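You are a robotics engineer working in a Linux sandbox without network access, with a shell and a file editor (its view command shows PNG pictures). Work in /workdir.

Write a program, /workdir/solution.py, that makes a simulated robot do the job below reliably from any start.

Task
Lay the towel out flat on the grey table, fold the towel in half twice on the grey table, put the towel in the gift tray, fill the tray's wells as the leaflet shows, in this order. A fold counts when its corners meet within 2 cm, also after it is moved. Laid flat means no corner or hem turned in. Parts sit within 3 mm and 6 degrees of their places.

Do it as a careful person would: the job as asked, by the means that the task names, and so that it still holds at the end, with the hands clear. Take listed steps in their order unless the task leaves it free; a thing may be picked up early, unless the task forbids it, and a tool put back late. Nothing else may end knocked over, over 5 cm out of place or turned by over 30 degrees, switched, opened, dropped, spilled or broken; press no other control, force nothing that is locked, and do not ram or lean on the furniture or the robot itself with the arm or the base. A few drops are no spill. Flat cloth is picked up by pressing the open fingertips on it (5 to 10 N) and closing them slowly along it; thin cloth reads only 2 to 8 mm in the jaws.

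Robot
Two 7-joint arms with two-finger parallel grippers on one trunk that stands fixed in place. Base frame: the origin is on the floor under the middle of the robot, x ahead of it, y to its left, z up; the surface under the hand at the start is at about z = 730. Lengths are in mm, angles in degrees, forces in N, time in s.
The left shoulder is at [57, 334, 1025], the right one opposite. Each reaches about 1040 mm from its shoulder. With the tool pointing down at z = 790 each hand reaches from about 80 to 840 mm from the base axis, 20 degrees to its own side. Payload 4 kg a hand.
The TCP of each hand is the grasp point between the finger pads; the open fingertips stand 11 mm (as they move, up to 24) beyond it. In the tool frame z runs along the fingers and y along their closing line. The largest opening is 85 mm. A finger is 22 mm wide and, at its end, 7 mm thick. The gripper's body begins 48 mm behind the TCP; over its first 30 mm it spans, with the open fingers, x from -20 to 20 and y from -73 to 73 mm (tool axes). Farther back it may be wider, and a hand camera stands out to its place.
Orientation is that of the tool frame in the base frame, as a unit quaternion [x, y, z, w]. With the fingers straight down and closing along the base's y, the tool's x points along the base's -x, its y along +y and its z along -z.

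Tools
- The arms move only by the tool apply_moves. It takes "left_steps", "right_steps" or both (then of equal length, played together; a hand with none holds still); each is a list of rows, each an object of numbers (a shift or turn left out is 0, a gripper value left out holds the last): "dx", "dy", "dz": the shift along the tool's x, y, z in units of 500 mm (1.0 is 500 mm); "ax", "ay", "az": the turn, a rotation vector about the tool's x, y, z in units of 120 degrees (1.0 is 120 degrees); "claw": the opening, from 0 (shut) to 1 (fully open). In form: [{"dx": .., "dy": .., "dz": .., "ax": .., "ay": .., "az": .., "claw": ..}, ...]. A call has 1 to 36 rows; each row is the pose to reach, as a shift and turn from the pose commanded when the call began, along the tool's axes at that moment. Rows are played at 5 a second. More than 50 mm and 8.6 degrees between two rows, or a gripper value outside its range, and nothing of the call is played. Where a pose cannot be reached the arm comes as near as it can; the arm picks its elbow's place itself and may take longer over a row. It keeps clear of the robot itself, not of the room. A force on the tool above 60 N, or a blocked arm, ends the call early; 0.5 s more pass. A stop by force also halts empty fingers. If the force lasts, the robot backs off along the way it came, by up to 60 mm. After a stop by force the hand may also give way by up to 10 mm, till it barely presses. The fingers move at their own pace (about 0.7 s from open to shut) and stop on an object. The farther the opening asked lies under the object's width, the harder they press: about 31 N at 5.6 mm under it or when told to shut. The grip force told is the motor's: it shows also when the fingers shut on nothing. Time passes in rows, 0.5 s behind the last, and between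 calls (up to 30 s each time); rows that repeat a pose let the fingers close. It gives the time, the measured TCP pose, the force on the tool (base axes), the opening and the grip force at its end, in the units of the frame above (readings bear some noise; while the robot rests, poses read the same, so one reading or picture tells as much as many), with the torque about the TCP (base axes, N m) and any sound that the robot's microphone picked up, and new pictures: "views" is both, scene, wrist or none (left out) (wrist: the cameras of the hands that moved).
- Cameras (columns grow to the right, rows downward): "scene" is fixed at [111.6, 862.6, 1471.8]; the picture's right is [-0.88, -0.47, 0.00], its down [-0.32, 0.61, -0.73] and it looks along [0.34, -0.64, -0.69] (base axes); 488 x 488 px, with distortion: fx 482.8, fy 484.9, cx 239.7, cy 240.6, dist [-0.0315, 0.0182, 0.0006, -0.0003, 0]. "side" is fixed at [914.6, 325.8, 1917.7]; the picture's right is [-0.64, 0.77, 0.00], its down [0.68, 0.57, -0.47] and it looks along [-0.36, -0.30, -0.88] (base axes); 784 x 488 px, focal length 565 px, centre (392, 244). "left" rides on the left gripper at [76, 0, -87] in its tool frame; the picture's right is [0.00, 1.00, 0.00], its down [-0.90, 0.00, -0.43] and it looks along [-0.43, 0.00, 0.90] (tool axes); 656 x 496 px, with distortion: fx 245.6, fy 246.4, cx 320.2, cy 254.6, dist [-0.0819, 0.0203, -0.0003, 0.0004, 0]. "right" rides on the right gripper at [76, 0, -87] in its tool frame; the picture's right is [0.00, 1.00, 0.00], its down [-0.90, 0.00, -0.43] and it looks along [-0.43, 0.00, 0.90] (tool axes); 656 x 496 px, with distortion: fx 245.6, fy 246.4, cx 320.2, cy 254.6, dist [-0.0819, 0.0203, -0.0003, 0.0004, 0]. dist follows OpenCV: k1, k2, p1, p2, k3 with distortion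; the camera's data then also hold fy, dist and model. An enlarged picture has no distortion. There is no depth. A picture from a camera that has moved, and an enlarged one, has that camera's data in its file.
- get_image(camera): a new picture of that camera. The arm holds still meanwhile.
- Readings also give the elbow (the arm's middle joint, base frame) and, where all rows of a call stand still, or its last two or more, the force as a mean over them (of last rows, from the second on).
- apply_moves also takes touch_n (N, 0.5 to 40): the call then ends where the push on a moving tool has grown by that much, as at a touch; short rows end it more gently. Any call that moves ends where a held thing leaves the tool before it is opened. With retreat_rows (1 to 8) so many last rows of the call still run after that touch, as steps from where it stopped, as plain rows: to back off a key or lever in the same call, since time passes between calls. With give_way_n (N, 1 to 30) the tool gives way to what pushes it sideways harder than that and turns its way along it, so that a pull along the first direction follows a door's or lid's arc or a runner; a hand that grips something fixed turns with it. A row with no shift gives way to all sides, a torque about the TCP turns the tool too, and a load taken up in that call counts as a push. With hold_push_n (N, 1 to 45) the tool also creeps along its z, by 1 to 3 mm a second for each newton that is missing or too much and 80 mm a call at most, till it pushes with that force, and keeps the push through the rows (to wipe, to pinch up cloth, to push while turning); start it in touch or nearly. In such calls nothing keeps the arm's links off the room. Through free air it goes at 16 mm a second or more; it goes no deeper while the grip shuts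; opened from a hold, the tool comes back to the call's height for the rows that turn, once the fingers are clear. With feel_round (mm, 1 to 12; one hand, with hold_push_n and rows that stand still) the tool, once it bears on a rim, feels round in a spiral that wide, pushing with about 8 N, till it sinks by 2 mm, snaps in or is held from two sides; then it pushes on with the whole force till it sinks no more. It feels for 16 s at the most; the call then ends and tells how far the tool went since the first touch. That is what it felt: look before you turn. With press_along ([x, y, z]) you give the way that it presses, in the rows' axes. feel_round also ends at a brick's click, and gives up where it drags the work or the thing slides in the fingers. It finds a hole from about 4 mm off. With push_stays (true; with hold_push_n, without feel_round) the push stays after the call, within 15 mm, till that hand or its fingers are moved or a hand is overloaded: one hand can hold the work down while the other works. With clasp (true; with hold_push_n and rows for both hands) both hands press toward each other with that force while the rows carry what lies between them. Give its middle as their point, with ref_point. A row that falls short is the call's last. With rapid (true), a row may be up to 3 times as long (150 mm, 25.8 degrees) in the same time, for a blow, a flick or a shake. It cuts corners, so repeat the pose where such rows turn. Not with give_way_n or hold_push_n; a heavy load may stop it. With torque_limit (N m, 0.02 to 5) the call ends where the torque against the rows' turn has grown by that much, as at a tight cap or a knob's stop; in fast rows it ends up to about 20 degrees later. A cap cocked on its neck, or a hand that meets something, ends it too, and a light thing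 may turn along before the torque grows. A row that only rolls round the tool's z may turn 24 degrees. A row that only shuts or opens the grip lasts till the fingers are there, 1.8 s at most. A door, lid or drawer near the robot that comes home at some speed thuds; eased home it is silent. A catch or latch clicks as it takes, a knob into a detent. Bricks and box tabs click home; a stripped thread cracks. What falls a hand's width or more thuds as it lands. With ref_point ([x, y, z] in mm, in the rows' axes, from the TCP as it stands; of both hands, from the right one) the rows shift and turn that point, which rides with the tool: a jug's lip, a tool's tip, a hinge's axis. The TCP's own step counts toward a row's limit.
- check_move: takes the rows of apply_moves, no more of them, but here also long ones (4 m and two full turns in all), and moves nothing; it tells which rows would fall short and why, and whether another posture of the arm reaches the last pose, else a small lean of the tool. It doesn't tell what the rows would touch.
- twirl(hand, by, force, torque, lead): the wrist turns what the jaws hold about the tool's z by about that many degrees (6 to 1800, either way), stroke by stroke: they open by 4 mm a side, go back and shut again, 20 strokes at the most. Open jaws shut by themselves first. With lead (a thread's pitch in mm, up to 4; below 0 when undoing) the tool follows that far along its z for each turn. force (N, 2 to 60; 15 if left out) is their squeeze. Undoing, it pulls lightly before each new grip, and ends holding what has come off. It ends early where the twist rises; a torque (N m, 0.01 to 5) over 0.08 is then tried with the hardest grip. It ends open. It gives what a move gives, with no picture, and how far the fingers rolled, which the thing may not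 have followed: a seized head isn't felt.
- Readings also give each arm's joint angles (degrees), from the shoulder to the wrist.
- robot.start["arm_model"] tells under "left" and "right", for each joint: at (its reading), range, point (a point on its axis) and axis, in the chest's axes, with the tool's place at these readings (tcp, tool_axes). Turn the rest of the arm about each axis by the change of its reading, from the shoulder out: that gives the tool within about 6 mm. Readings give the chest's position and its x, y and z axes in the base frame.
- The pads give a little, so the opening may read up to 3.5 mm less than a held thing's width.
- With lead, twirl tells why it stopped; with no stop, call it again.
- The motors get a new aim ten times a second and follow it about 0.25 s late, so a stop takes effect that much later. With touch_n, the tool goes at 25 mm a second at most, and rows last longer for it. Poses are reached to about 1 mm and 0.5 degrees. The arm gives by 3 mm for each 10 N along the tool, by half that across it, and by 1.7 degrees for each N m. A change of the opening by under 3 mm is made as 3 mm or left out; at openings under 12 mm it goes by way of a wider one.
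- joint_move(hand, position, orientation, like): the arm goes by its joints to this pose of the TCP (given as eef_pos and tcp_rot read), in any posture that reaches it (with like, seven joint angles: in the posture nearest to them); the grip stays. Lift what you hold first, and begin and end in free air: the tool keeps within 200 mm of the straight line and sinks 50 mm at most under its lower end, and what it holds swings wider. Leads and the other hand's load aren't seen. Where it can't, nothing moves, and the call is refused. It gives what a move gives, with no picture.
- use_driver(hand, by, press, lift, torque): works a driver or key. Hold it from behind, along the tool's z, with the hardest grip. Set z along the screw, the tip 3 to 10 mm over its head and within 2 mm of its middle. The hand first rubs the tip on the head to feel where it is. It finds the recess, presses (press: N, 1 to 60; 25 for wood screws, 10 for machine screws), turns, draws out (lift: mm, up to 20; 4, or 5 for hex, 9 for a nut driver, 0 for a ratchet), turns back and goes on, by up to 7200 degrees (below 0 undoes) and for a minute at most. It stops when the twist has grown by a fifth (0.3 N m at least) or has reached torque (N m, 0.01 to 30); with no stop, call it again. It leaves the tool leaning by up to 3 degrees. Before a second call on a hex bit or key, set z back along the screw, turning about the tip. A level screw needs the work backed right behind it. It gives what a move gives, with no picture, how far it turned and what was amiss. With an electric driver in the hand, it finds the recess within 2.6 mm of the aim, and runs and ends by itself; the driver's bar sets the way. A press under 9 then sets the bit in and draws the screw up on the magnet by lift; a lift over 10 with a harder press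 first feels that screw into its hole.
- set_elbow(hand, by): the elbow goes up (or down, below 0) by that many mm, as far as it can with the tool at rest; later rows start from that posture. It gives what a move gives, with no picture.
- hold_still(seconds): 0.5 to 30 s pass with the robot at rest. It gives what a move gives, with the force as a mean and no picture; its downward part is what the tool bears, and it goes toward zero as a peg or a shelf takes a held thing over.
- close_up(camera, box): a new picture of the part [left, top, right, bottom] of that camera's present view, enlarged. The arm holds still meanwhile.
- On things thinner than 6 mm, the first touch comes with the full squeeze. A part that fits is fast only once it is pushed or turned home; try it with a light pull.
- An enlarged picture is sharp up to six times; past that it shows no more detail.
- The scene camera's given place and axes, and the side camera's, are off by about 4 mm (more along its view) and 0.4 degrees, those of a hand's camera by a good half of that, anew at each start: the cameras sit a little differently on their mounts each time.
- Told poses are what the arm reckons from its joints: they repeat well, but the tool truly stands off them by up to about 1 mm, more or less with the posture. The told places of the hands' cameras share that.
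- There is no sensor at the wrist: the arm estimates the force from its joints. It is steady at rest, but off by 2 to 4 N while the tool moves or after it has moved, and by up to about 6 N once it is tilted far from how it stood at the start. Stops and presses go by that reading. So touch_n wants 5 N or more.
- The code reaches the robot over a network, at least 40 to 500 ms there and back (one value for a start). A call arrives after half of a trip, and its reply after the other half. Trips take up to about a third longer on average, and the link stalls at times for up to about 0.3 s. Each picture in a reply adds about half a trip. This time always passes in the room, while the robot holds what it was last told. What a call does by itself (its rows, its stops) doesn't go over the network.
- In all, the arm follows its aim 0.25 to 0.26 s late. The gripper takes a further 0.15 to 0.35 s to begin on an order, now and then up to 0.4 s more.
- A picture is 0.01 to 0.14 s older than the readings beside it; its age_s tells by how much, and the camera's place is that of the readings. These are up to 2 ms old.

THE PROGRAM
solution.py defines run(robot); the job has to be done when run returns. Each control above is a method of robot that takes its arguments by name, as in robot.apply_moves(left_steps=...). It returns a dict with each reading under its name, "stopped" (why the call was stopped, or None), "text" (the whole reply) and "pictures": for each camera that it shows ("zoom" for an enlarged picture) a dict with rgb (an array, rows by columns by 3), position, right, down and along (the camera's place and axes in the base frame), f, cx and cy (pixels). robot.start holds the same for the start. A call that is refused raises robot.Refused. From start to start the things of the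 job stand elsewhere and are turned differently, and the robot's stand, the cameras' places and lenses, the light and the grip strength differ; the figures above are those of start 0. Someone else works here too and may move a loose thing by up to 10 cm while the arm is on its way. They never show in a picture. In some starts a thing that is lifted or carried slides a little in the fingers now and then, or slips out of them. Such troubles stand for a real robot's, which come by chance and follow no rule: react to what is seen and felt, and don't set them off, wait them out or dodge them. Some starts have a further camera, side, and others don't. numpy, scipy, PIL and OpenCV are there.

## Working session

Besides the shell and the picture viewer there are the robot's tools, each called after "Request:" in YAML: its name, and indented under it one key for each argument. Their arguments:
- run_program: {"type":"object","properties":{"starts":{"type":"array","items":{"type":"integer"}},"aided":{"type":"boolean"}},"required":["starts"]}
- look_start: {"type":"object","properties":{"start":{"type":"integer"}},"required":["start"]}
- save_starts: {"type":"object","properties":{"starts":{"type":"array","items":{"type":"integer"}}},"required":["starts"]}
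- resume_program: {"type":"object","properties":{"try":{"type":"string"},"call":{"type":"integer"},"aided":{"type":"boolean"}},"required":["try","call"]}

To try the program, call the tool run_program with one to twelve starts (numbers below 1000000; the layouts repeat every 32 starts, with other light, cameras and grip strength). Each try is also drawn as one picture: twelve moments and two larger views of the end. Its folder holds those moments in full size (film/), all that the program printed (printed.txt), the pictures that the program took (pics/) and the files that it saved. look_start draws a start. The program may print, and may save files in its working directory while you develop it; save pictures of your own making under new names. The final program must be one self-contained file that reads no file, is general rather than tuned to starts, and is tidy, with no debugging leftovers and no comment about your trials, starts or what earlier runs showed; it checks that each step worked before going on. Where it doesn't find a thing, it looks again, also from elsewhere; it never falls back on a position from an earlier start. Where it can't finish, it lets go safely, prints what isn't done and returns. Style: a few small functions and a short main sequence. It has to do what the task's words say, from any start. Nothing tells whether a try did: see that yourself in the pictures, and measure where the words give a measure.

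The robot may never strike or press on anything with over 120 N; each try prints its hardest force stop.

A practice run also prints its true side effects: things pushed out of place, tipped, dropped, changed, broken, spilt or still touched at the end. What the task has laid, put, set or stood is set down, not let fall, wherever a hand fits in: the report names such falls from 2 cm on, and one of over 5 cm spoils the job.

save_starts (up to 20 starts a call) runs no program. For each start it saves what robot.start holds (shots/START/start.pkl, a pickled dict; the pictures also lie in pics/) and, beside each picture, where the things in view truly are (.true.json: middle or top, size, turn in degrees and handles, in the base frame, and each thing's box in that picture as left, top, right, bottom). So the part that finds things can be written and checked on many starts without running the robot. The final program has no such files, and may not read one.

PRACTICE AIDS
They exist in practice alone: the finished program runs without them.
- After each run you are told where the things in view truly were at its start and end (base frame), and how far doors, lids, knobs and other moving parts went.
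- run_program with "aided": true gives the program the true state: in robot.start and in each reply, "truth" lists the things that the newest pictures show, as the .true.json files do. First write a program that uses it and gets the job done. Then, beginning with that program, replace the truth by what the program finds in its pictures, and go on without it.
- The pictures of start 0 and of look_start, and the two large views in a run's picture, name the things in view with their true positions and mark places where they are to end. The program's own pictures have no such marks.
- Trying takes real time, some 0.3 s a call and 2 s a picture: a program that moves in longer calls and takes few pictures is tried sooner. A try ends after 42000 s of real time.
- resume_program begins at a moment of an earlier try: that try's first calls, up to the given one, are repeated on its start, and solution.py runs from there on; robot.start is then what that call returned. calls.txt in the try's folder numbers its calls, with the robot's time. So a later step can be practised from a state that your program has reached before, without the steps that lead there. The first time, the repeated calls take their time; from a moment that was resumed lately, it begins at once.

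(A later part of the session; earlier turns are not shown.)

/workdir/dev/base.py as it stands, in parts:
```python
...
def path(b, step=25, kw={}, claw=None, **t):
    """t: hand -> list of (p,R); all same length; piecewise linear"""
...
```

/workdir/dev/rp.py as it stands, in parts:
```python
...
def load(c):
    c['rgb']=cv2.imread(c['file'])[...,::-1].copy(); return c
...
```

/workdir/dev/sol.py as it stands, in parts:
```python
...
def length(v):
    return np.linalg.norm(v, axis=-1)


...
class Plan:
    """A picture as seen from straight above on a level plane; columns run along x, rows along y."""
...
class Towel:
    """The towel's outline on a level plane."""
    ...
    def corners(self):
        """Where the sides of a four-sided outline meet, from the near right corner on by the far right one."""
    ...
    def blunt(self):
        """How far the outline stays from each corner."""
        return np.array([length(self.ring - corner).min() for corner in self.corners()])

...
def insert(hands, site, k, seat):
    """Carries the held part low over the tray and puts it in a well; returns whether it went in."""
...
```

```bash
cd /workdir; sed -n 420,640p src/c_cloth.py; cat src/f_main.py; cat dev/dbg.py; cat dev/qh.py; cat dev/q8.py
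```

```text
    turn = nearest(bearing(square) - bearing(gap), 0)
    landing = [(goal - way * back, up, square) for back, up in path]
    for shares in (((.5, 0), (1, 0), (1, .33), (1, .67)), ((.6, .1), (.65, .4), (.9, .7))):
        rising = [(middle, up * hang, turning(t * turn) @ gap) for up, t in (*shares, (1, 1))]
        if not lead(hands, rising + landing[:1], rigid=True, wait=10):
            return not lead(hands, landing[1:], step, rigid=True) and len(holding(hands)) == 2
    return False


def slip_off(hands, way, opening, farther=0):
    """Opens the fingers while the hands move on, so that they do not push the cloth back, and lifts them."""
    on = np.append(np.array([.2, .2, .2, .2, .5, .75, 1, 1]) * opening / 2, opening / 2 + np.linspace(0, farther, 3))
    hands.play({hand: [in_reach(hand, shifted(hands.aim[hand], by * way), way) for by in on] for hand in BOTH},
               5 + np.minimum(2 * on, opening), {})
    hands.lift(BOTH, 70, step=20)


def corners_of(views):
    return np.mean([towel.corners() for towel in views], axis=0)


def first_fold(hands, site):
    """Halves the towel's length; its ends go down past the table's edge first, so that they cannot turn in.

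    The crease is a trace askew, which gives the lower layer the length it needs to go round the second crease.
    """
    corners = corners_of(two_views(hands, site))
    ends = (corners[[0, 1]] + corners[[3, 2]]) / 2
    way = unit(ends[1] - ends[0])
    spots = pair_of(*(ends + np.outer((1, -1), 14 * way - 1.5 * across(way))), -.5)
    if not pinch(hands, spots, thickest=6) or max(map(hands.width, BOTH)) > 6:
        return False
    goal = np.array([site.far - 65, max(-100, site.right + (220 if site.right < 0 else 200))])
    edge = goal[0] - site.near
    if not draw_out(hands, X, goal, 227, ((edge + 25, 217), (edge + 25, 155), (edge - 60, 145), (20, 25), (0, 9))):
        return False
    slip_off(hands, X, 36)
    return True


def inside(edge, opposite, depth):
    """Two places just within the ends of an edge, this far toward the opposite edge."""
    inward = (opposite - edge) / length(opposite - edge)[:, None]
    return edge + np.outer((15, -15), unit(edge[1] - edge[0])) + depth * inward


def facing(edge, opposite):
    """The way square to an edge that leads toward the opposite one."""
    way = across(unit(edge[1] - edge[0]))
    return way * np.sign(way @ (opposite - edge)[0])


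def lay_over(hands, targets):
    """Carries the held edge in a low arc to two places; returns whether both hands still hold it."""
    start, goal, gap = middle_of(hands), targets.mean(0), gap_of(hands)
    last = unit(targets[1] - targets[0]) * length(gap) * np.sign((targets[1] - targets[0]) @ gap)
    angles = np.array([20, 45, 70, 95, 120, 145, 165, 180])
    arc = [(start + (1 - cos) / 2 * (goal - start), 78 * sin + angle / 15, gap + (1 - cos) / 2 * (last - gap))
           for angle, (cos, sin) in zip(angles, heading(angles).T)]
    return not lead(hands, arc, 20, rigid=True, wait=2) and len(holding(hands)) == 2


def square_up(hands, site):
    """Slides the top layer of the once folded towel till its sides meet the lower one's; returns the corners, or None.

    One finger stops the lower layer's edge while the other one draws the top layer toward it.
    """
    smoothed = set()
    for tries_left in (3, 2, 1, 0):
        views = two_views(hands, site)
        if not views[0].is_oblong(TOWEL[::-1] / (2, 1), (9, 13), 22):
            return None
        corners = corners_of(views)
        at_hem, (right, left) = np.transpose([shortfall(hands, corners, k)[:2] for k in (0, 3)])
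        curled = {k for k, more in zip((0, 3), at_hem - (right, left)) if more > 6} - smoothed
        if not tries_left or not curled and right < 10.5 and left < 5:
            return corners if max(*at_hem, right, left) < 14 else None
        for k in curled:
            smooth_corner(hands, corners, k, .5)
            smoothed.add(k)
        if not curled:
            k, short, stop = (0, right - 4, 4) if right - 5 > left else (3, left, 0)
            inward, along = sides_at(corners, k)
            openings = np.arange(min(short, 14) + 20, 14, -3.2)
            rub(hands, corners[k] + stop * inward + 13 * along, inward, -2, openings, 2.8)


def second_fold(hands, corners):
    """Halves the towel's width by scooping up its right side and laying it on the left one, where it is swept flat."""
    edge, goal = corners[[0, 1]], corners[[3, 2]]
    way = -facing(goal, edge)
    spots = pair_of(*inside(edge, goal, 45), -1, goal.mean(0))
    if not pinch(hands, spots, 58, facing(edge, goal), 2.8, thickest=8.8):
        return False
    if not lay_over(hands, inside(goal, edge, 50)):
        return False
    slip_off(hands, way, 44, 24)
    for xy in np.linspace(*inside(goal, edge, 57)[::-1], 3):
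        rub(hands, xy, way, 2, range(4, 80, 5), 3)
    return True


def crimp(hands, edge, inward, up):
    """Bends the top layer's edge, which the fingers have left curled up, the other way for a moment."""
    rub(hands, edge + 38 * inward, -inward, up, (*range(15, 45, 5), 40, 35, 30, 25, 25, *range(25, 55, 5)))


def even_up(hands, corners, floor, crimped):
    """Draws a packet's top layers out over the lower ones; returns how far the top corner then falls short."""
    (inward, along), first, smoothed = sides_at(corners, 3), corners[3], False
    for higher in (5.2, 4.2, 7.2, 3.4, 2.8, 6.2, None):
        at_hem, farther, corner = shortfall(hands, corners, 3, TABLE + floor + 2, .5)
        short, at, corners = max(at_hem, farther - 8), corner + 9 * along, corners + corner - corners[3]
        curled = at_hem > farther + 6 and not smoothed
        if crimped and short < 13.5 and not curled or higher is None or short > 45 or (first - corner) @ inward > 35:
            return short
        smoothed = curled
        if curled:
            smooth_corner(hands, corners, 3, floor + 1.5)
        elif not crimped and (short < 13.5 or higher < 4):
            crimp(hands, at + max(short, 9) * inward, inward, floor + 1)
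            crimped = True
        else:
            openings = np.arange(short + 25, 25, -3.2) + 15 * (higher > 6)
            rub(hands, at + 7 * inward, inward, floor + .3, openings, higher)


def slide_tray(hands, site, by):
    """Draws the tray to the left by its wall from inside, or pushes it to the right from outside."""
    site.measure_tray(hands, 0)
    if abs(by) > 20:
        way = np.sign(by) * Y
        start = in_reach("right", pose(site.in_tray(Y * (TRAY[1] / 2 - 3) - 22 * way), TABLE + 16, site.tray[2] - 270))
        hands.travel({"right": shifted(start, z=40)}, claw=70)
        hands.move({"right": [start, shifted(start, by * Y + 8 * way), shifted(start, by * Y)]}, step=8)
        hands.lift(["right"], 70)
        site.tray[1] += by
        site.measure_tray(hands, 0)


def to_tray(hands, site):
    """Scoops up the last crease and draws the towel over the wall into the tray.

    Its hems trail all the way, so that they can neither turn in nor shift against each other.
    """
    crease, hems = see_towel(hands, site).corners()[np.array([[0, 1], [3, 2]])]
    goal, way = site.in_tray(BED - (10, 42)), turning(site.tray[2]) @ -Y
    if pinch(hands, pair_of(*inside(crease, hems, 56), .5, goal), 68, facing(crease, hems), 3.5):
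        start, gap = middle_of(hands), gap_of(hands)
        square = length(gap) * across(way) * np.sign(across(way) @ gap)
        path = [(start + 12 * way, 30, gap), (start + 40 * way, 62, gap)]
        path += [(goal - back * way, up, square) for back, up in ((170, 62), (110, 62), (50, 48), (20, 30), (0, 19))]
        if not lead(hands, path, 15, rigid=True):
            hands.move({hand: hands.aim[hand] for hand in BOTH}, claw=70, wait=2)
            hands.move({hand: shifted(hands.aim[hand], z=90) for hand in BOTH}, step=20)
            return hands.part()
    set_down(hands, site)


def towel_at_tray(hands, site):
    middle = site.in_tray(BED)
    return Towel(hands.look("right", middle - 180, middle + 180, 330), middle - 180, middle + 180, TRAY_FLOOR + 8)


def packet_in_tray(hands, site):
    """The packet's corners if it lies whole and smooth within its compartment, else None."""
    towel = towel_at_tray(hands, site)
    if towel.mask is None or towel.has_flap():
        return None
    box, inside = towel.box(), abs(site.from_tray(towel.plan.xy[towel.body]) - BED) < (142, 120)
    sides = length(box[0] - box[[1, 3]])
    return box if inside.all() and (sides > (168, 130)).all() and (sides < (228, 172)).all() else None


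def settles_in_tray(hands, site):
    """Evens the packet up in the tray; returns whether it lies well."""
    corners = packet_in_tray(hands, site)
    allowed = 15.5 if hands.now["clock"] < PATIENCE / 2 else 18
    if corners is None or even_up(hands, corners, TRAY_FLOOR - TABLE, True) > allowed:
        return False
    return packet_in_tray(hands, site) is not None


def out_of_tray(hands, site):
    """Lifts a towel that lies badly in the tray, or on its rim, back onto the table."""
    towel = towel_at_tray(hands, site)
    if towel.mask is not None:
        places = towel.plan.xy[morph(towel.body, cv2.MORPH_ERODE, 8)]
        places = places[(abs(site.from_tray(places) - BED) < (95, 85)).all(-1)]
        if len(places):
            xy = places[places[:, 1].argmax()]
            if any(pinch(hands, {"right": on_cloth("right", xy, up, -90)}) for up in (10, 6)):
                hands.lift(["right"], 300, step=25)
                trail(hands, site, "right")
            set_down(hands, site)
            site.measure_tray(hands, 0)


def fold_and_pack(hands, site):
    """Folds the flat towel twice and puts it in the tray; returns what went wrong, or None."""
    if not first_fold(hands, site):
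        return "the hands did not hold the towel through the first fold"
    corners = square_up(hands, site)
    if corners is None:
        return "the first fold came out uneven"
    if not second_fold(hands, corners):
        return "the hands did not hold the towel through the second fold"
    towel = see_towel(hands, site)
    if not towel.is_oblong(TOWEL[::-1] / 2, 14, 24, sharp=20) or towel.has_flap():
        return "the second fold came out askew"
    if even_up(hands, towel.box(), 0, False) > 19:
        return "the corners did not meet in the second fold"
    too_far = max(0, LEFT_HAND_LIMIT - site.tray[1])
    slide_tray(hands, site, too_far)
    to_tray(hands, site)
    slide_tray(hands, site, -too_far)
    if not settles_in_tray(hands, site):
        out_of_tray(hands, site)
        return "the folds came apart on the way to the tray"


# ---------------------------------------------------------------- the job

def pack_towel(hands, site):
    """Lays the towel flat, folds it twice and puts it in the tray, beginning anew where a step went wrong."""
    lay_flat(hands, site, False)
    while trouble := fold_and_pack(hands, site):
        print(f"Beginning anew at {hands.now['clock']:.0f} s: {trouble}.")
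        set_down(hands, site)
        lay_flat(hands, site, True)


def hands_clear(hands):
    """Lowers what a hand still holds till it touches, lets go and lifts both hands."""
    for hand in BOTH:
        if hands.now[hand + "_gripper_force"] > 5 and hands.width(hand) > 1:
            hands.move({hand: shifted(hands.aim[hand], z=TABLE + 10 - hands.aim[hand][2])}, step=5, touch_n=5)
            let_go(hands, [hand], hands.width(hand) + 25)
        hands.lift([hand], max(1, TABLE + 200 - hands.aim[hand][2]))


def run(robot):
    hands = Hands(robot)
    steps = {"making room": clear_room, "folding and packing the towel": pack_towel, "filling the wells": fill_wells}
    try:
        site = Site(hands)
        for name in list(steps):
            steps[name](hands, site)
            del steps[name]
        print("Done: the folded towel is in the gift tray and the six wells are filled.")
    except Exception as trouble:
        print(f"Not done: {', '.join(steps)} ({trouble}).")
    hands_clear(hands)
# ---- debug wrapper (never part of the final program)
import pickle, time, functools
class D: match=0; contrast=0; spool=0; hang=0; flip=1; shares=((.06,.94),(.2,.8)); back=55; press=(2,5); only1=0; q=None; ims=[]; thick=(1.5,2.8); depth=(27,42); up=-1; snaps=0; sides=0; n=0; robot=None; hands=None; truth=None; t0=time.time(); tag=''; pulls=[]; folding=0
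def log(*a):
    with open('log.txt','a') as f: print('%5.0f'%(D.hands.now['clock'] if D.hands else 0),*[np.round(x,1).tolist() if isinstance(x,(np.ndarray,float,np.floating)) else x for x in a],file=f)
def true(name,cam='scene'):
    r=D.robot.get_image(camera=cam); return [t for t in r.get('truth') or [] if name in t['name']]
def tcorners():
    t=[t for t in D.truth or [] if t['name']=='towel']
    return (np.array(t[0]['own_corners']),t[0]['lies_open']) if t else (None,None)
def ttowel(tag=''):
    c,o=tcorners()
    if c is not None and tag=='hang': log('  hang z',(c[:,2]-730).astype(int).tolist())
    return c
def snap(name,P=None,size=700,cam='scene'):
    if P is None: r=D.robot.get_image(camera=cam); p=r['pictures'][cam]
    else:
        if not hasattr(D,cam): setattr(D,cam,D.robot.get_image(camera=cam)['pictures'][cam])
        c=getattr(D,cam); px=project(c,np.array(P,float)); H,W=c['rgb'].shape[:2]
        s=min(size*c['f']/((np.array(P)-c['position'])@c['along'])/2,W/2-1); sy=s*H/W
        x=np.clip(px[0],s,W-s-1);y=np.clip(px[1],sy,H-sy-1)
        r=D.robot.close_up(camera=cam,box=[int(v) for v in(x-s,y-sy,x+s,y+sy)]); p=r['pictures']['zoom']
    D.truth=r.get('truth'); D.n+=1; cv2.imwrite('s%02d_%s.jpg'%(D.n,name),p['rgb'][...,::-1]); ttowel(name)
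class Spy:
    def __init__(s,r): s.r=r; s.start=r.start; s.Refused=r.Refused; s.calls=0
    def __getattr__(s,k):
        f=getattr(s.r,k)
        def g(**a):
            r=f(**a); s.calls+=1
            if k=='close_up': D.zoom=r['pictures']['zoom']
            if r.get('truth') and r.get('pictures'): D.truth=r['truth']
            if r.get('stopped') and 'as much as was asked' not in r['stopped']: log('  STOP',r['stopped'].split(';')[0][11:],'at',np.array(r['left_eef_pos']),np.array(r['right_eef_pos']))
            return r
        return g
def keep(kind,**k):
    D.n+=1; name='s%02d_%s'%(D.n,kind); pickle.dump(dict(k,truth=D.truth),open(name+'.pkl','wb')); return name
def wrap(name,after):
    f=globals().get(name)
    def g(*a,**k):
        r=f(*a,**k); after(r,*a,**k); return r
    globals()[name]=g
_hi=Hands.__init__
def _hinit(s,r): _hi(s,r); D.hands=s
Hands.__init__=_hinit
_pl=Hands.play
def _play(s,rows,*a):
    r=_pl(s,rows,*a)
    if r=='fell short': log('  SHORT',*[x for h in rows for x in(h[0],rows[h][-1].round().astype(int).tolist(),'at',s.aim[h][:4].round().astype(int).tolist())],s.now['text'][s.now['text'].find('short')-60:][:200].replace('\n',' '))
    return r
Hands.play=_play
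def gaps():
    c,o=tcorners()
    return '' if c is None else 'open %.2f '%o+(' '.join('%d,%d'%tuple((c[i]-c[j])[:2]) for i in range(4) for j in range(i+1,4) if length(c[i]-c[j])<100) if o>.35 else quad())*D.folding
_ti=Towel.__init__
def _tinit(s,cam,*a,**k):
    name=keep('towel',cam=cam,args=a); _ti(s,cam,*a,**k); s.name=name
    if D.tag or s.mask is None: return
    im=s.plan.rgb[...,::-1].copy(); cv2.polylines(im,[outline(s.mask)],True,(0,0,255))
    c=ttowel()
    for i,q in enumerate(c if c is not None else []): cv2.circle(im,tuple(int(v) for v in q[:2]-s.plan.low),4,[(255,0,255),(0,255,255),(255,0,0),(0,255,0)][i],-1)
    s.im=im; cv2.imwrite(name+'.jpg',im.transpose(1,0,2)); q=s.corners()
    log(name,'#%d'%D.robot.calls,'share %.2f'%s.share,'sides',length(q-np.roll(q,-1,0)).round().astype(int).tolist(),'blunt %d'%max(length(s.ring-p).min() for p in q),gaps())
Towel.__init__=_tinit
_ec=two_views
def two_views(*a):
    D.tag='x'; r=_ec(*a); D.tag=''; D.folding=1; q=np.mean([t.corners() for t in r],0); c,o=tcorners()
    log('views #%d'%D.robot.calls,length(q-np.roll(q,-1,0)).round().astype(int).tolist(),gaps(),'true %.1f'%true_skew() if .4<r[0].share<.7 else ''); return r
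def _short(r,h,q,k,*a):
    cam=D.zoom; name=keep('short',cam=cam,q=q,k=k,a=a)
    z=(a or [733])[0]; inward,along=sides_at(q,k); u,v=np.meshgrid(np.arange(-16,72,.5),np.arange(-24,62,.5)); P=q[k]+np.outer(v,inward)+np.outer(u,along)
    rgb=np.dstack([shades(cam,cam['rgb'][...,c],P,z).reshape(u.shape) for c in(2,1,0)]); im=rgb.copy(); cv2.putText(im,'%.1f %.1f'%tuple(r[:2]),(10,160),0,.5,(0,128,255),2); cv2.imwrite(name+'.png',im)
    c,_=tcorners(); t=''
    if c is not None:
        c=c[length(c[:,:2]-r[2])<70]; c=c[np.argsort(-c[:,2])]; t=' '.join('%d,%d,%d'%((p[:2]-r[2])@along,(p[:2]-r[2])@inward,p[2]-730) for p in c)
        if len(c)>2: t+=' max %d'%max(length(a-b) for a in c for b in c)
    log('  short',name[:3],k,'%.0f/%.0f'%r[:2],'true',t)
wrap('shortfall',_short)
wrap('smooth_corner',lambda r,h,q,k,up:log('  smooth',k))
def true_skew():
    c,_=tcorners()
    if c is None: return 0
    top,low=(c[[0,3]],c[[1,2]]) if c[[0,3],2].mean()>c[[1,2],2].mean() else (c[[1,2]],c[[0,3]])
    return (top-low)[:,1].mean()
def _tips(r,t,*a):
    log('  hem %.2f span %d'%(r[1],length(r[0][0]-r[0][1])))
    for q in r[0]: cv2.circle(t.im,tuple(int(v) for v in q-t.plan.low),10,(0,0,255),2)
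    cv2.imwrite(t.name+'.jpg',t.im.transpose(1,0,2))
wrap('best_tips',_tips)
def quad(way=None):
    c,o=tcorners()
    if c is None: return ''
    c=c[np.argsort(-c[:,2])]; return ' '.join('%d,%d'%tuple(v) for v in (c-c.mean(0))[:,:2].round())+' max %d'%max(length(a-b) for a in c for b in c)
wrap('draw_out',lambda r,h,way,*a:log('  drawn',r,h.width('left'),h.width('right')))
def state(tag):
    h=D.hands
    if D.snaps: snap(tag,(*middle_of(h),745),330)
    else: D.truth=D.robot.get_image(camera='scene').get('truth')
    c,o=tcorners()
    if c is not None: log('  C',tag,*['%d,%d,%d'%tuple(v) for v in (c-(0,0,730)).round()],'w',h.width('left'),h.width('right'))
def pic2(tag):
    h=D.hands
    for n in BOTH:
        if n not in h.lens: h.picture(n)
        p=h.aim[n][:2]; cam=h.zoom(n,p-45,p+45,TABLE+15); im=cv2.resize(cam['rgb'][...,::-1],(330,250))
        cv2.putText(im,'%s %s %.1f'%(tag,n[0],h.width(n)),(5,20),0,.6,(0,0,255),2); D.ims.append(im); cv2.imwrite('m.jpg',np.hstack(D.ims))
wrap('lay_over',lambda r,*a:state('over'))
wrap('second_fold',lambda r,*a:r or log('  fold2',r))

wrap('pinch',lambda r,h,spots,*a,**k:log('  pinch',*['%s(%d,%d) lean %d w %.1f F %d'%(n[0],*spots[n][:2],length(spots[n][4:]),h.width(n),h.force(n)[2]) for n in spots]))
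wrap('stretch',lambda r,h,m:(log('  stretch',*D.pulls[:1],*D.pulls[1:][-5:],'w',h.width('left'),h.width('right')),open('pulls.txt','a').write(' '.join(D.pulls)+'\n'),D.pulls.clear()))
wrap('trail',lambda r,h,s,hand:log('  trail',hand))
wrap('draw_in',lambda r,*a:log('  draw_in'))
wrap('lay_down',lambda r,h,s,e:e and log('  to edge'))
def leaflet():
    r=D.robot.get_image(camera='scene'); t=[t for t in r.get('truth') or [] if 'leaf' in t['name'] and 'box' in t]
    if t:
        b=np.clip(t[0]['box'],0,487); cv2.imwrite('leaflet.jpg',D.robot.close_up(camera='scene',box=[int(b[0]),int((b[1]+b[3])/2-20),int(b[2]),int(b[3])])['pictures']['zoom']['rgb'][...,::-1])
_pi=parts_in
def parts_in(cam,low,high,fallen):
    name=keep('parts',cam=cam,args=(low,high),fallen=list(fallen)); D.spool=0; r=_pi(cam,low,high,fallen); o=[]
    T=[t for t in D.truth or [] if any(k in t['name'] for k in('spool','cedar','soap'))]
    for p in r:
        t=min(T,key=lambda t:length(p.xy-t['centre'][:2]),default=None)
        o.append('%s%s(%d,%d)'%(p.name,'' if p.stands else '_LYING%d'%p.turn,*p.xy)+('' if t is None else '[%s %.0f]'%(t['name'][:2],length(p.xy-t['centre'][:2]))))
    ((o or D.spool) and log(name,' '.join(o),'m%.2f'%D.spool if D.spool else '')); return r
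wrap('survey',lambda r,h,s,w,*a:log('survey',*['%s%s:%.1f'%(p.name,'' if p.stands else 'L',p.doubt) for p in r]))
wrap('grasp',lambda r,h,hand,g,w:r or log('  grasp failed',hand,g,h.width(hand)))
wrap('shake_out',lambda r,*a:(log('  shake_out'),setattr(D,'folding',0)))
wrap('settles_in_tray',lambda r,*a:log('  in tray',r))
_wv=well_in_view
def well_in_view(h,s,k):
    z=h.zoom; got=[]; h.zoom=lambda *a:(got.append(z(*a)),got[0])[1]
    r=_wv(h,s,k); del h.zoom; name=keep('well',cam=got[0],tray=s.tray.copy(),k=k); im=got[0]['rgb'][...,::-1].copy()
    for q in project(got[0],np.column_stack([r[0]+(well_rim(k)[0]-(WELLS[k][1],WELL_ROW))@turning(s.tray[2]).T,np.full(40,RIM)])): cv2.circle(im,tuple(int(v) for v in q),1,(255,0,0),-1)
    cv2.imwrite(name+'.jpg',im); r[1]>.65 or log('  well',k,r[0],'c %.2f'%r[1]); return r
def _filled(r,h,s,k,*a):
    r or log('fill',k,r)
wrap('fill_well',_filled)
_mt=Site.measure_tray
def _mtr(s,*a): _mt(s,*a); log('tray',s.tray,'match %.2f contrast %.2f'%(D.match,D.contrast))
Site.measure_tray=_mtr
_un=Hands.untwist
def _unt(s):
    q={h:s.now[h+'_joint angles'] for h in BOTH}; _un(s)
    for h in BOTH:
        if q[h][1]<0 or abs(q[h][0])>110: log('  untwist',h,np.array(q[h]).astype(int).tolist(),np.array(s.now[h+'_joint angles']).astype(int).tolist())
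Hands.untwist=_unt
def tpart(xy):
    t=[t for t in D.robot.get_image(camera='right').get('truth') or [] if any(k in t['name'] for k in('spool','cedar','soap'))]
    t=min(t,key=lambda t:length(xy-t['centre'][:2]),default=None); return t and (t['name'][:6],t['centre'],t['yaw'],t['tilt'])
_fi=fish_out
def fish_out(h,s,p):
    log('  fish',p.name,p.xy,'%d'%p.turn,np.array(p.size),'%.2f'%p.doubt,tpart(p.xy)); _fi(h,s,p)
wrap('stand_up',lambda r,h,p:log('  stand_up',p.name,tpart(p.xy) or [(t['name'][:6],t['tilt']) for t in true(p.name)]))
_si=Site.__init__
def _sinit(s,h): _si(s,h); log('site',s.tray,'%.2f'%D.match,s.near,s.far,s.right,s.left)
Site.__init__=_sinit
wrap('out_of_tray',lambda r,*a:log('  out_of_tray'))
wrap('insert',lambda r,h,s,k,seat:log('  insert',k,r,h.measured('right',-180)[:3]-seat[:3]))
_run=run
def run(robot):
    D.robot=Spy(robot)
    try: _run(D.robot)
    except Exception as e:
        import traceback; log("CRASH",repr(e),[(f.name,f.lineno) for f in traceback.extract_tb(e.__traceback__)][-4:])
    finally: log('END real %.0f'%(time.time()-D.t0))
_eu=even_up
def even_up(h,q,floor,c):
    r=_eu(h,q,floor,c); log('  even',r,'#%d'%D.robot.calls); return r
D.force=0

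wrap('crimp',lambda r,*a:log('  crimp'))
wrap('shut_along',lambda r,h,spots,o,sc:o[0]<10 and log('  regrip',max(o),*['%s %.1f'%(n[0],h.width(n)) for n in spots]))
def site_of(h,tx,ty):
    s=Site.__new__(Site); s.tray=np.array([tx,ty,0.]); s.right=ty+143; s.far=h.free_to=tx+153; s.near=tx-190; s.left=s.right+700
    s.middle=np.array([(s.near+s.far)/2,np.clip(s.right+245,-160,340)]); return s
def cs():
    D.truth=D.robot.get_image(camera='scene').get('truth'); return tcorners()[0]
def fm(h,tag):
    o=[]
    for n in BOTH:
        m=h.measured(n,h.aim[n][3])-h.aim[n]
        o.append('%s F%s M%s dz%.1f dl%s w%.1f'%(n[0],np.round(h.force(n)).astype(int).tolist(),np.round(h.now[n+'_moment'],2).tolist(),m[2],np.round(m[4:],1).tolist(),h.width(n)))
    log(tag,*o)
def tile(h,n,tag,size=55):
    p=h.aim[n][:2]; cam=h.zoom(n,p-size,p+size,TABLE+10); im=cv2.resize(cam['rgb'][...,::-1],(330,250),interpolation=cv2.INTER_AREA)
    cv2.putText(im,'%s %s'%(tag,n[0]),(5,20),0,.6,(0,0,255),2); D.ims.append(im); T=D.ims+[0*im]*(-len(D.ims)%5)
    cv2.imwrite('m.jpg',np.vstack([np.hstack(T[i:i+5]) for i in range(0,len(T),5)]))
def where(tag,ref=None):
    c=cs()
    if c is not None: log('  ',tag,*['%d,%d,%d'%tuple(v) for v in (c-(*(ref if ref is not None else (0,0)),730)).round()])
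def lay4(tag):
    c=cs()
    if c is None: return log(tag,'none')
    if not hasattr(D,'o'): D.o=np.array(ORDER)
    c=c[D.o]; log('  ',tag,*['%d,%d,%d'%tuple(v) for v in (c-(*c[3,:2],730)).round()],'max %d'%max(length(a-b) for a in c for b in c),'y%d'%c[0,1],'w %.1f %.1f'%(D.hands.width('left'),D.hands.width('right')))
def carry(h,site,depth=56,up=.5,opening=68,lower=3.5,end=((20,30),(0,19)),off=None,pics=True):
    crease, hems = see_towel(h, site).corners()[np.array([[0, 1], [3, 2]])]; lay4('0')
    goal, way = site.in_tray(BED - (10, 98-depth)), turning(site.tray[2]) @ -Y
    spots=pair_of(*inside(crease, hems, depth), up, goal); near=min(BOTH,key=lambda n:spots[n][0])
    T=lambda t:(t in('pinch','free') and lay4(t),t in('pinch','up','free') and tile(h,near,t,45))
    pinch(h, spots, opening, facing(crease, hems), lower); T('pinch')
    start, gap = middle_of(h), gap_of(h)
    square = length(gap) * across(way) * np.sign(across(way) @ gap)
    lead(h,[(start + 12 * way, 30, gap), (start + 40 * way, 62, gap)],15,rigid=True); T('up')
    lead(h,[(goal - back * way, up, square) for back, up in ((170, 62), (110, 62), (50, 48),*end)],15,rigid=True); T('there')
    if off: slip_off(h,way,*off)
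    else:
        h.move({hand: h.aim[hand] for hand in BOTH}, claw=70, wait=2); T('open')
        h.move({hand: shifted(h.aim[hand], z=90) for hand in BOTH}, step=20)
    T('free')
def run(robot):
    h=Hands(robot); site=site_of(h,*SITE); D.folding=1; carry(h,site,**ARGS)
```

```bash
cd /workdir; ls runs | tail -30; ls runs/159_start216 | head -50; cat runs/159_start216/log.txt | cut -c1-220 | head -120
```

```text
146_start221
146_start222
147_start222
148_start222
149_start222
150_start222
151_start222
152_start216
153_start216
154_start216
155_start216
156_start222
157_start222
158_start216
159_start200
159_start203
159_start210
159_start216
159_start217
159_start218
159_start219
159_start222
159_start34
159_start74
159_start76
159_start83
160_start83
161_start83
162_start83
163_start83
calls.txt
film.png
log.txt
printed.txt
pulls.txt
s01_parts.pkl
s02_parts.pkl
s03_parts.pkl
s04_parts.pkl
s05_parts.pkl
s06_parts.pkl
s07_towel.jpg
s07_towel.pkl
s08_towel.jpg
s08_towel.pkl
s09_towel.jpg
s09_towel.pkl
s10_towel.jpg
s10_towel.pkl
s11_towel.jpg
s11_towel.pkl
s12_towel.jpg
s12_towel.pkl
s13_towel.jpg
s13_towel.pkl
s14_towel.jpg
s14_towel.pkl
s15_towel.jpg
s15_towel.pkl
s16_towel.jpg
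s16_towel.pkl
s17_towel.jpg
s17_towel.pkl
s18_towel.jpg
s18_towel.pkl
s19_towel.jpg
s19_towel.pkl
s20_towel.pkl
s21_towel.pkl
s22_towel.pkl
s23_towel.pkl
s24_short.pkl
s24_short.png
s25_short.pkl
s25_short.png
s26_towel.jpg
s26_towel.pkl
s27_short.pkl
s27_short.png
s28_short.pkl
    8 site [476.0, -376.0, 0.0] 0.00 287.0 629.0 -233.0 473.0
   10 s01_parts spool(473,213)[cr 3] spool(346,162)[ye 3] cedar(448,286)[ce 4] soap(492,401)[so 3] cedar(427,356)[ce 3] 
   14 s02_parts spool(659,217)[te 3] 
   18 survey cream:0.0 yellow:0.0 teal:0.0 cedar:0.3 cedar:0.4 soap:0.4
   20 s03_parts spool(475,212)[cr 2] 
   36 s04_parts spool(348,160)[ye 2] 
   53 s05_parts spool(659,216)[te 2] 
   68 s06_parts cedar(450,285)[ce 3] 
   86 s07_towel #48 share 0.20 sides [147, 213, 86, 319] blunt 56 open 0.21 
   86   hem 0.00 span 270
   98   pinch l(541,67) lean 0 w 6.4 F 5 r(480,-132) lean 0 w 2.9 F 8
  122   stretch w 5.6 2.9
  135 s08_towel #77 share 0.55 sides [257, 495, 266, 0] blunt 81 open 0.54 
  135   hem 0.78 span 346
  147   pinch l(601,211) lean 0 w 4.0 F 8 r(426,-23) lean 0 w 2.3 F 9
  154   stretch w 3.6 2.3
  166 s09_towel #91 share 0.61 sides [261, 453, 311, 204] blunt 110 open 0.60 
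  166   hem 0.50 span 384
  178   pinch l(581,186) lean 0 w 3.6 F 6 r(568,-140) lean 0 w 3.2 F 9
  185   stretch w 3.6 3.2
  197 s10_towel #104 share 0.76 sides [237, 376, 200, 398] blunt 4 open 0.75 
  197   hem 0.78 span 393
  209   pinch l(427,196) lean 0 w 2.9 F 8 r(414,-168) lean 0 w 2.9 F 12
  214   stretch w 2.9 2.3
  219   to edge
  226 s11_towel #115 share 0.81 sides [231, 409, 239, 411] blunt 10 open 0.83 
  234   draw_in
  238 s12_towel #119 share 1.01 sides [293, 408, 297, 414] blunt 11 open 0.98 
  250   smooth 1
  253 s13_towel #125 share 1.01 sides [293, 415, 296, 415] blunt 12 open 1.00 
  253   hem 0.70 span 410
  265   pinch l(358,189) lean 0 w 2.9 F 10 r(363,-198) lean 0 w 2.9 F 12
  269   stretch w 2.9 2.9
  275   to edge
  281 s14_towel #136 share 0.82 sides [237, 413, 244, 413] blunt 12 open 0.84 
  289   draw_in
  293 s15_towel #140 share 1.01 sides [294, 412, 299, 416] blunt 12 open 0.99 
  305   smooth 1
  308 s16_towel #146 share 1.01 sides [292, 410, 298, 415] blunt 11 open 0.99 
  308   hem 0.72 span 410
  320   pinch l(345,215) lean 0 w 2.3 F 12 r(345,-173) lean 0 w 2.9 F 12
  324   stretch w 2.3 2.9
  330   to edge
  336 s17_towel #157 share 0.82 sides [237, 413, 238, 412] blunt 12 open 0.85 
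  344   draw_in
  348 s18_towel #161 share 1.01 sides [293, 411, 299, 414] blunt 11 open 1.00 
  360   smooth 1
  362 s19_towel #167 share 1.01 sides [291, 409, 297, 416] blunt 10 open 1.00 
  373 views #171 [291, 411, 297, 415] open 1.00  
  384   pinch l(594,14) lean 0 w 2.3 F 5 r(328,9) lean 0 w 2.9 F 5
  399   drawn True 2.3 2.3
  416 views #184 [210, 298, 205, 296] open 0.51 -16,13 1,0 true 6.5
  420   short s24 0 1/2 true -8,-1,2 -7,-1,1
  422   short s25 3 0/2 true -11,2,9 4,15,3
  437   pinch l(566,-122) lean 0 w 3.6 F 4 r(386,-115) lean 0 w 4.0 F 10
  443   C over 378,122,15 393,113,5 390,85,12 383,85,21 w 3.6 3.6
  484 s26_towel #211 share 0.26 sides [214, 149, 204, 152] blunt 2 open 0.26 -2,8 -2,3 -6,0 10,-11 max 27
  487   short s27 3 12/9 true 1,3,18 0,8,14 -3,11,5 12,23,2 max 27
  499   crimp
  501   short s28 3 10/10 true 4,1,15 1,8,11 0,11,3 14,24,2 max 29
  501   even 10.5 #219
  507 tray [472.8, -373.3, 0.1] match 0.00 contrast 0.00
  509 s29_towel #225 share 0.26 sides [215, 148, 202, 152] blunt 3 open 0.26 -2,10 -4,3 -6,0 10,-13 max 29
  525   pinch l(394,46) lean 0 w 10.4 F 5 r(574,53) lean 0 w 6.4 F 6
  548 tray [472.6, -373.4, 0.1] match 0.00 contrast 0.00
  550 s30_towel #240 share 0.26 sides [209, 150, 206, 133] blunt 3 open 0.26 -2,6 -8,-4 -4,2 14,-4 max 25
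  552   short s31 3 22/18 true 5,9,25 0,19,14 3,12,13 21,17,8 max 25
  566   short s32 3 10/10 true 3,3,20 5,0,13 4,10,10 21,18,7 max 26
  566   even 9.5 #249
  569 s33_towel #251 share 0.26 sides [213, 163, 202, 139] blunt 3 open 0.25 -5,5 -3,9 -5,-2 12,-11 max 26
  569   in tray True
  571 END real 1516
```

```bash
cd /workdir; cat runs/159_start222/log.txt | cut -c1-200 | sed -n 1,70p; cat dev/bl.py; cat dev/mksol.sh; sed -n 108,128p runs/159_start216/calls.txt | cut -c1-200
```

```text
    8 site [374.0, -424.0, 0.0] 0.00 183.0 527.0 -281.0 419.0
   10 s01_parts spool(473,335)[ye 0] spool(289,344)[te 2] cedar(340,150)[ce 2] soap(256,220)[so 2] 
   13   untwist left [-1, 0, -24, 107, 0, 72, -23] [-9, 4, -15, 90, 1, 85, -6]
   15 s02_parts spool(628,212)[cr 1] spool(472,335)[ye 2] cedar(533,288)[ce 1] 
   21 survey yellow:0.1 teal:0.1 cream:0.3 cedar:0.3 cedar:0.4 soap:0.4
   25 s03_parts cedar(339,151)[ce 1] 
   41 s04_parts soap(257,222)[so 1] 
   57 s05_towel #34 share 0.19 sides [124, 287, 504, 252] blunt 284 open 0.19 
   57   hem 0.00 span 249
   71   pinch l(396,81) lean 0 w 4.8 F 12 r(436,-106) lean 0 w 4.1 F 10
   96   stretch w 2.9 2.9
  109 s06_towel #66 share 0.56 sides [269, 535, 285, 0] blunt 83 open 0.56 
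  109   hem 0.80 span 387
  121   pinch l(471,210) lean 0 w 5.3 F 5 r(321,-108) lean 0 w 2.9 F 8
  125   stretch w 2.4 2.9
  131   to edge
  137 s07_towel #78 share 0.82 sides [254, 407, 215, 399] blunt 8 open 0.83 
  146   draw_in
  150 s08_towel #82 share 0.99 sides [292, 401, 276, 415] blunt 3 open 0.98 
  150   hem 0.70 span 409
  162   pinch l(261,179) lean 4 w 2.4 F 11 r(245,-206) lean 10 w 7.2 F 16
  166   stretch w 2.4 2.4
  172   to edge
  179 s09_towel #94 share 0.78 sides [237, 409, 217, 405] blunt 11 open 0.80 
  186   draw_in
  190 s10_towel #98 share 1.00 sides [293, 407, 292, 412] blunt 13 open 1.00 
  201   smooth 2
  204 s11_towel #104 share 1.00 sides [295, 408, 292, 412] blunt 11 open 1.00 
  204   hem 0.70 span 410
  216   pinch l(258,171) lean 1 w 3.1 F 14 r(243,-213) lean 12 w 2.4 F 13
  220   stretch w 2.9 2.4
  226   to edge
  232 s12_towel #115 share 0.81 sides [238, 413, 234, 409] blunt 10 open 0.82 
  240   draw_in
  244 s13_towel #119 share 0.99 sides [293, 410, 287, 411] blunt 11 open 0.99 
  256   smooth 2
  259 s14_towel #125 share 0.99 sides [293, 410, 287, 411] blunt 10 open 0.99 
  269 views #129 [293, 412, 288, 412] open 0.99  
  280   pinch l(236,-37) lean 0 w 2.9 F 8 r(498,-43) lean 0 w 2.9 F 3
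  295   drawn True 2.9 2.9
  308 views #142 [207, 297, 208, 297] open 0.49 3,4 -6,-10 true -7.0
  312   short s19 0 0/0 true 10,5,25 16,15,9
  315   short s20 3 5/6 true 2,0,6 0,3,5
  336 views #155 [208, 296, 208, 297] open 0.50 3,1 -7,-10 true -5.5
  339   short s23 0 0/0 true 9,5,26 17,15,9
  344   short s24 3 3/4 true 0,1,5 3,0,4
  358   pinch l(284,-159) lean 0 w 6.5 F 5 r(462,-158) lean 0 w 6.7 F 5
  362   C over 275,89,4 273,88,5 278,45,53 292,44,12 w 6.0 6.5
  403 s25_towel #182 share 0.26 sides [210, 146, 209, 150] blunt 4 open 0.26 10,-22 -6,5 -4,9 -2,7 max 34
  407   short s26 3 32/19 true 7,28,6 -7,1,4 -5,-2,4 -3,0,3 max 34
  418   smooth 3
  421   short s27 3 28/18 true 7,26,6 -8,0,3 -5,-5,3 -4,-1,2 max 34
  435   short s28 3 18/12 true 9,19,6 -6,-1,3 -5,-7,3 -3,-2,2 max 31
  446   smooth 3
  448   short s29 3 16/12 true 6,16,7 -5,-3,3 -3,-9,3 -2,-4,2 max 28
  462   crimp
  465   short s30 3 18/10 true 7,16,7 -1,-6,3 -3,0,2 0,-2,2 max 25
  476   smooth 3
  479   short s31 3 15/14 true 6,14,7 0,-5,2 -3,-4,2 -1,-10,2 max 26
  491   short s32 3 18/13 true 6,16,7 -4,-1,2 -1,-7,2 0,-2,1 max 26
  491   even 17.5 #221
  497 tray [369.6, -424.0, -0.0] match 0.00 contrast 0.00
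  501 s33_towel #227 share 0.26 sides [213, 148, 212, 148] blunt 5 open 0.26 7,-15 -4,3 -2,9 -1,4 max 26
  517   pinch l(247,39) lean 0 w 11.5 F 8 r(428,16) lean 0 w 8.9 F 9
  540 tray [369.5, -424.2, -0.0] match 0.00 contrast 0.00
  542 s34_towel #243 share 0.25 sides [213, 130, 196, 168] blunt 14 open 0.26 2,-24 10,19 -7,2 -5,2 max 43
  544   short s35 3 43/34 true 15,42,11 18,0,9 3,17,7 5,17,6 max 43
  554   smooth 3
  556   short s36 3 43/32 true 18,41,11 19,-1,8 4,18,7 7,18,6 max 43
  570   short s37 3 19/17 true 16,17,22 7,-1,10 9,0,8 11,2,7 max 23
import sys,glob,pickle; sys.path.insert(0,'dev')
from sol import *
rows=[]
for run in sys.argv[1:]:
  for d in sorted(glob.glob('runs/%s*/'%run)):
    ims=[]
    for f in sorted(glob.glob(d+'*_towel.pkl')):
        D=pickle.load(open(f,'rb')); t=[t for t in D['truth'] or [] if t['name']=='towel']
        if not t or t[0]['lies_open']<.96: continue
        T=Towel(D['cam'],*D['args']); q=T.corners(); c=np.array(t[0]['own_corners']); n=[c[length(c[:,:2]-p).argmin()] for p in q]
        if max(T.blunt())>4.5 or max(length(a[:2]-p) for a,p in zip(n,q))>11:
            print(f[5:8],f[14:-10],' '.join('%.0f:%.0f/%.0f'%(b,length(a[:2]-p),a[2]-730) for b,a,p in zip(T.blunt(),n,q)))
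            k=np.argmax([length(a[:2]-p) for a,p in zip(n,q)]); u,v=project(D['cam'],[*q[k],733]).astype(int); im=np.pad(D['cam']['rgb'],((40,40),(40,40),(0,0)))[v:v+80,u:u+80,::-1]
            im=cv2.resize(im,(160,160)); cv2.putText(im,f[14:-10],(2,14),0,.5,(0,0,255),1); rows.append(im)
rows+=[0*rows[0]]*(-len(rows)%10); cv2.imwrite('dev/m.jpg',np.vstack([np.hstack(rows[i:i+10]) for i in range(0,len(rows),10)]))
#!/bin/bash
cd /workdir; cat src/a_core.py src/b_site.py src/c_cloth.py src/d_seeparts.py src/e_parts.py src/f_main.py > dev/sol.py
108 209.3 s apply_moves
109 212.4 s apply_moves
110 213.5 s apply_moves
111 219.4 s apply_moves
112 220.9 s apply_moves
113 222.3 s apply_moves
114 225.8 s apply_moves
115 226.2 s close_up
116 231.3 s apply_moves
117 234.4 s apply_moves
118 238.3 s apply_moves
119 238.6 s close_up
120 242.9 s apply_moves
121 244.8 s apply_moves
122 248.9 s apply_moves
123 250.0 s apply_moves
124 253.1 s apply_moves
125 253.4 s close_up
126 258.1 s apply_moves
127 260.0 s apply_moves
128 263.2 s apply_moves
```

```bash
cd /workdir; dev/mksol.sh; cat > dev/tk.py <<'E'
import sys,glob,pickle; sys.path.insert(0,'dev')
from sol import *
rows=[]
for spec in sys.argv[1:]:
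    run,k,ns=spec.split(':'); k=int(k); r,s=run.split('_')
    for n in ns.split(','):
        D=pickle.load(open('runs/%s_start%s/s%02d_towel.pkl'%(r,s,int(n)),'rb')); t=[t for t in D['truth'] or [] if t['name']=='towel']
        T=Towel(D['cam'],*D['args']); q=T.corners()[k]
        P=Plan(D['cam'],q-50,q+50,733,3); im=P.rgb[...,::-1].copy()
        if t:
            c=np.array(t[0]['own_corners']); a=c[length(c[:,:2]-q).argmin()]; cv2.circle(im,tuple(int(v) for v in (a[:2]-P.low)*3),3,(0,0,255),-1); print(run,n,(a[:2]-q).round(),a[2]-730,T.blunt().round())
        im=np.ascontiguousarray(im.transpose(1,0,2)); cv2.putText(im,run+' '+n,(2,14),0,.5,(0,0,255),1); rows.append(im[:300,:300])
rows+=[0*rows[0]]*(-len(rows)%5); cv2.imwrite('dev/m.jpg',np.vstack([np.hstack(rows[i:i+5]) for i in range(0,len(rows),5)]))
E
python3 dev/tk.py 159_216:1:11,12,13,16,19 159_222:2:8,10,11,13,14
```

```text
159_216 11 [-14.   9.] 1.0 [ 3. 11.  1.  3.]
159_216 12 [-14.   9.] 1.0 [ 2. 12.  1.  2.]
159_216 13 [-14.  10.] 1.0 [ 3. 12.  1.  2.]
159_216 16 [-13.   9.] 1.0 [ 2. 11.  1.  4.]
159_216 19 [-12.   8.] 1.0 [ 2. 10.  1.  4.]
159_222 8 [ -3. -13.] 1.0 [3. 2. 3. 2.]
159_222 10 [-10. -15.] 1.0 [ 1.  1. 13.  3.]
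159_222 11 [ -9. -14.] 1.0 [ 1.  2. 12.  2.]
159_222 13 [ -8. -15.] 1.0 [ 1.  1. 11.  2.]
159_222 14 [ -8. -14.] 1.0 [ 1.  1. 11.  2.]
```

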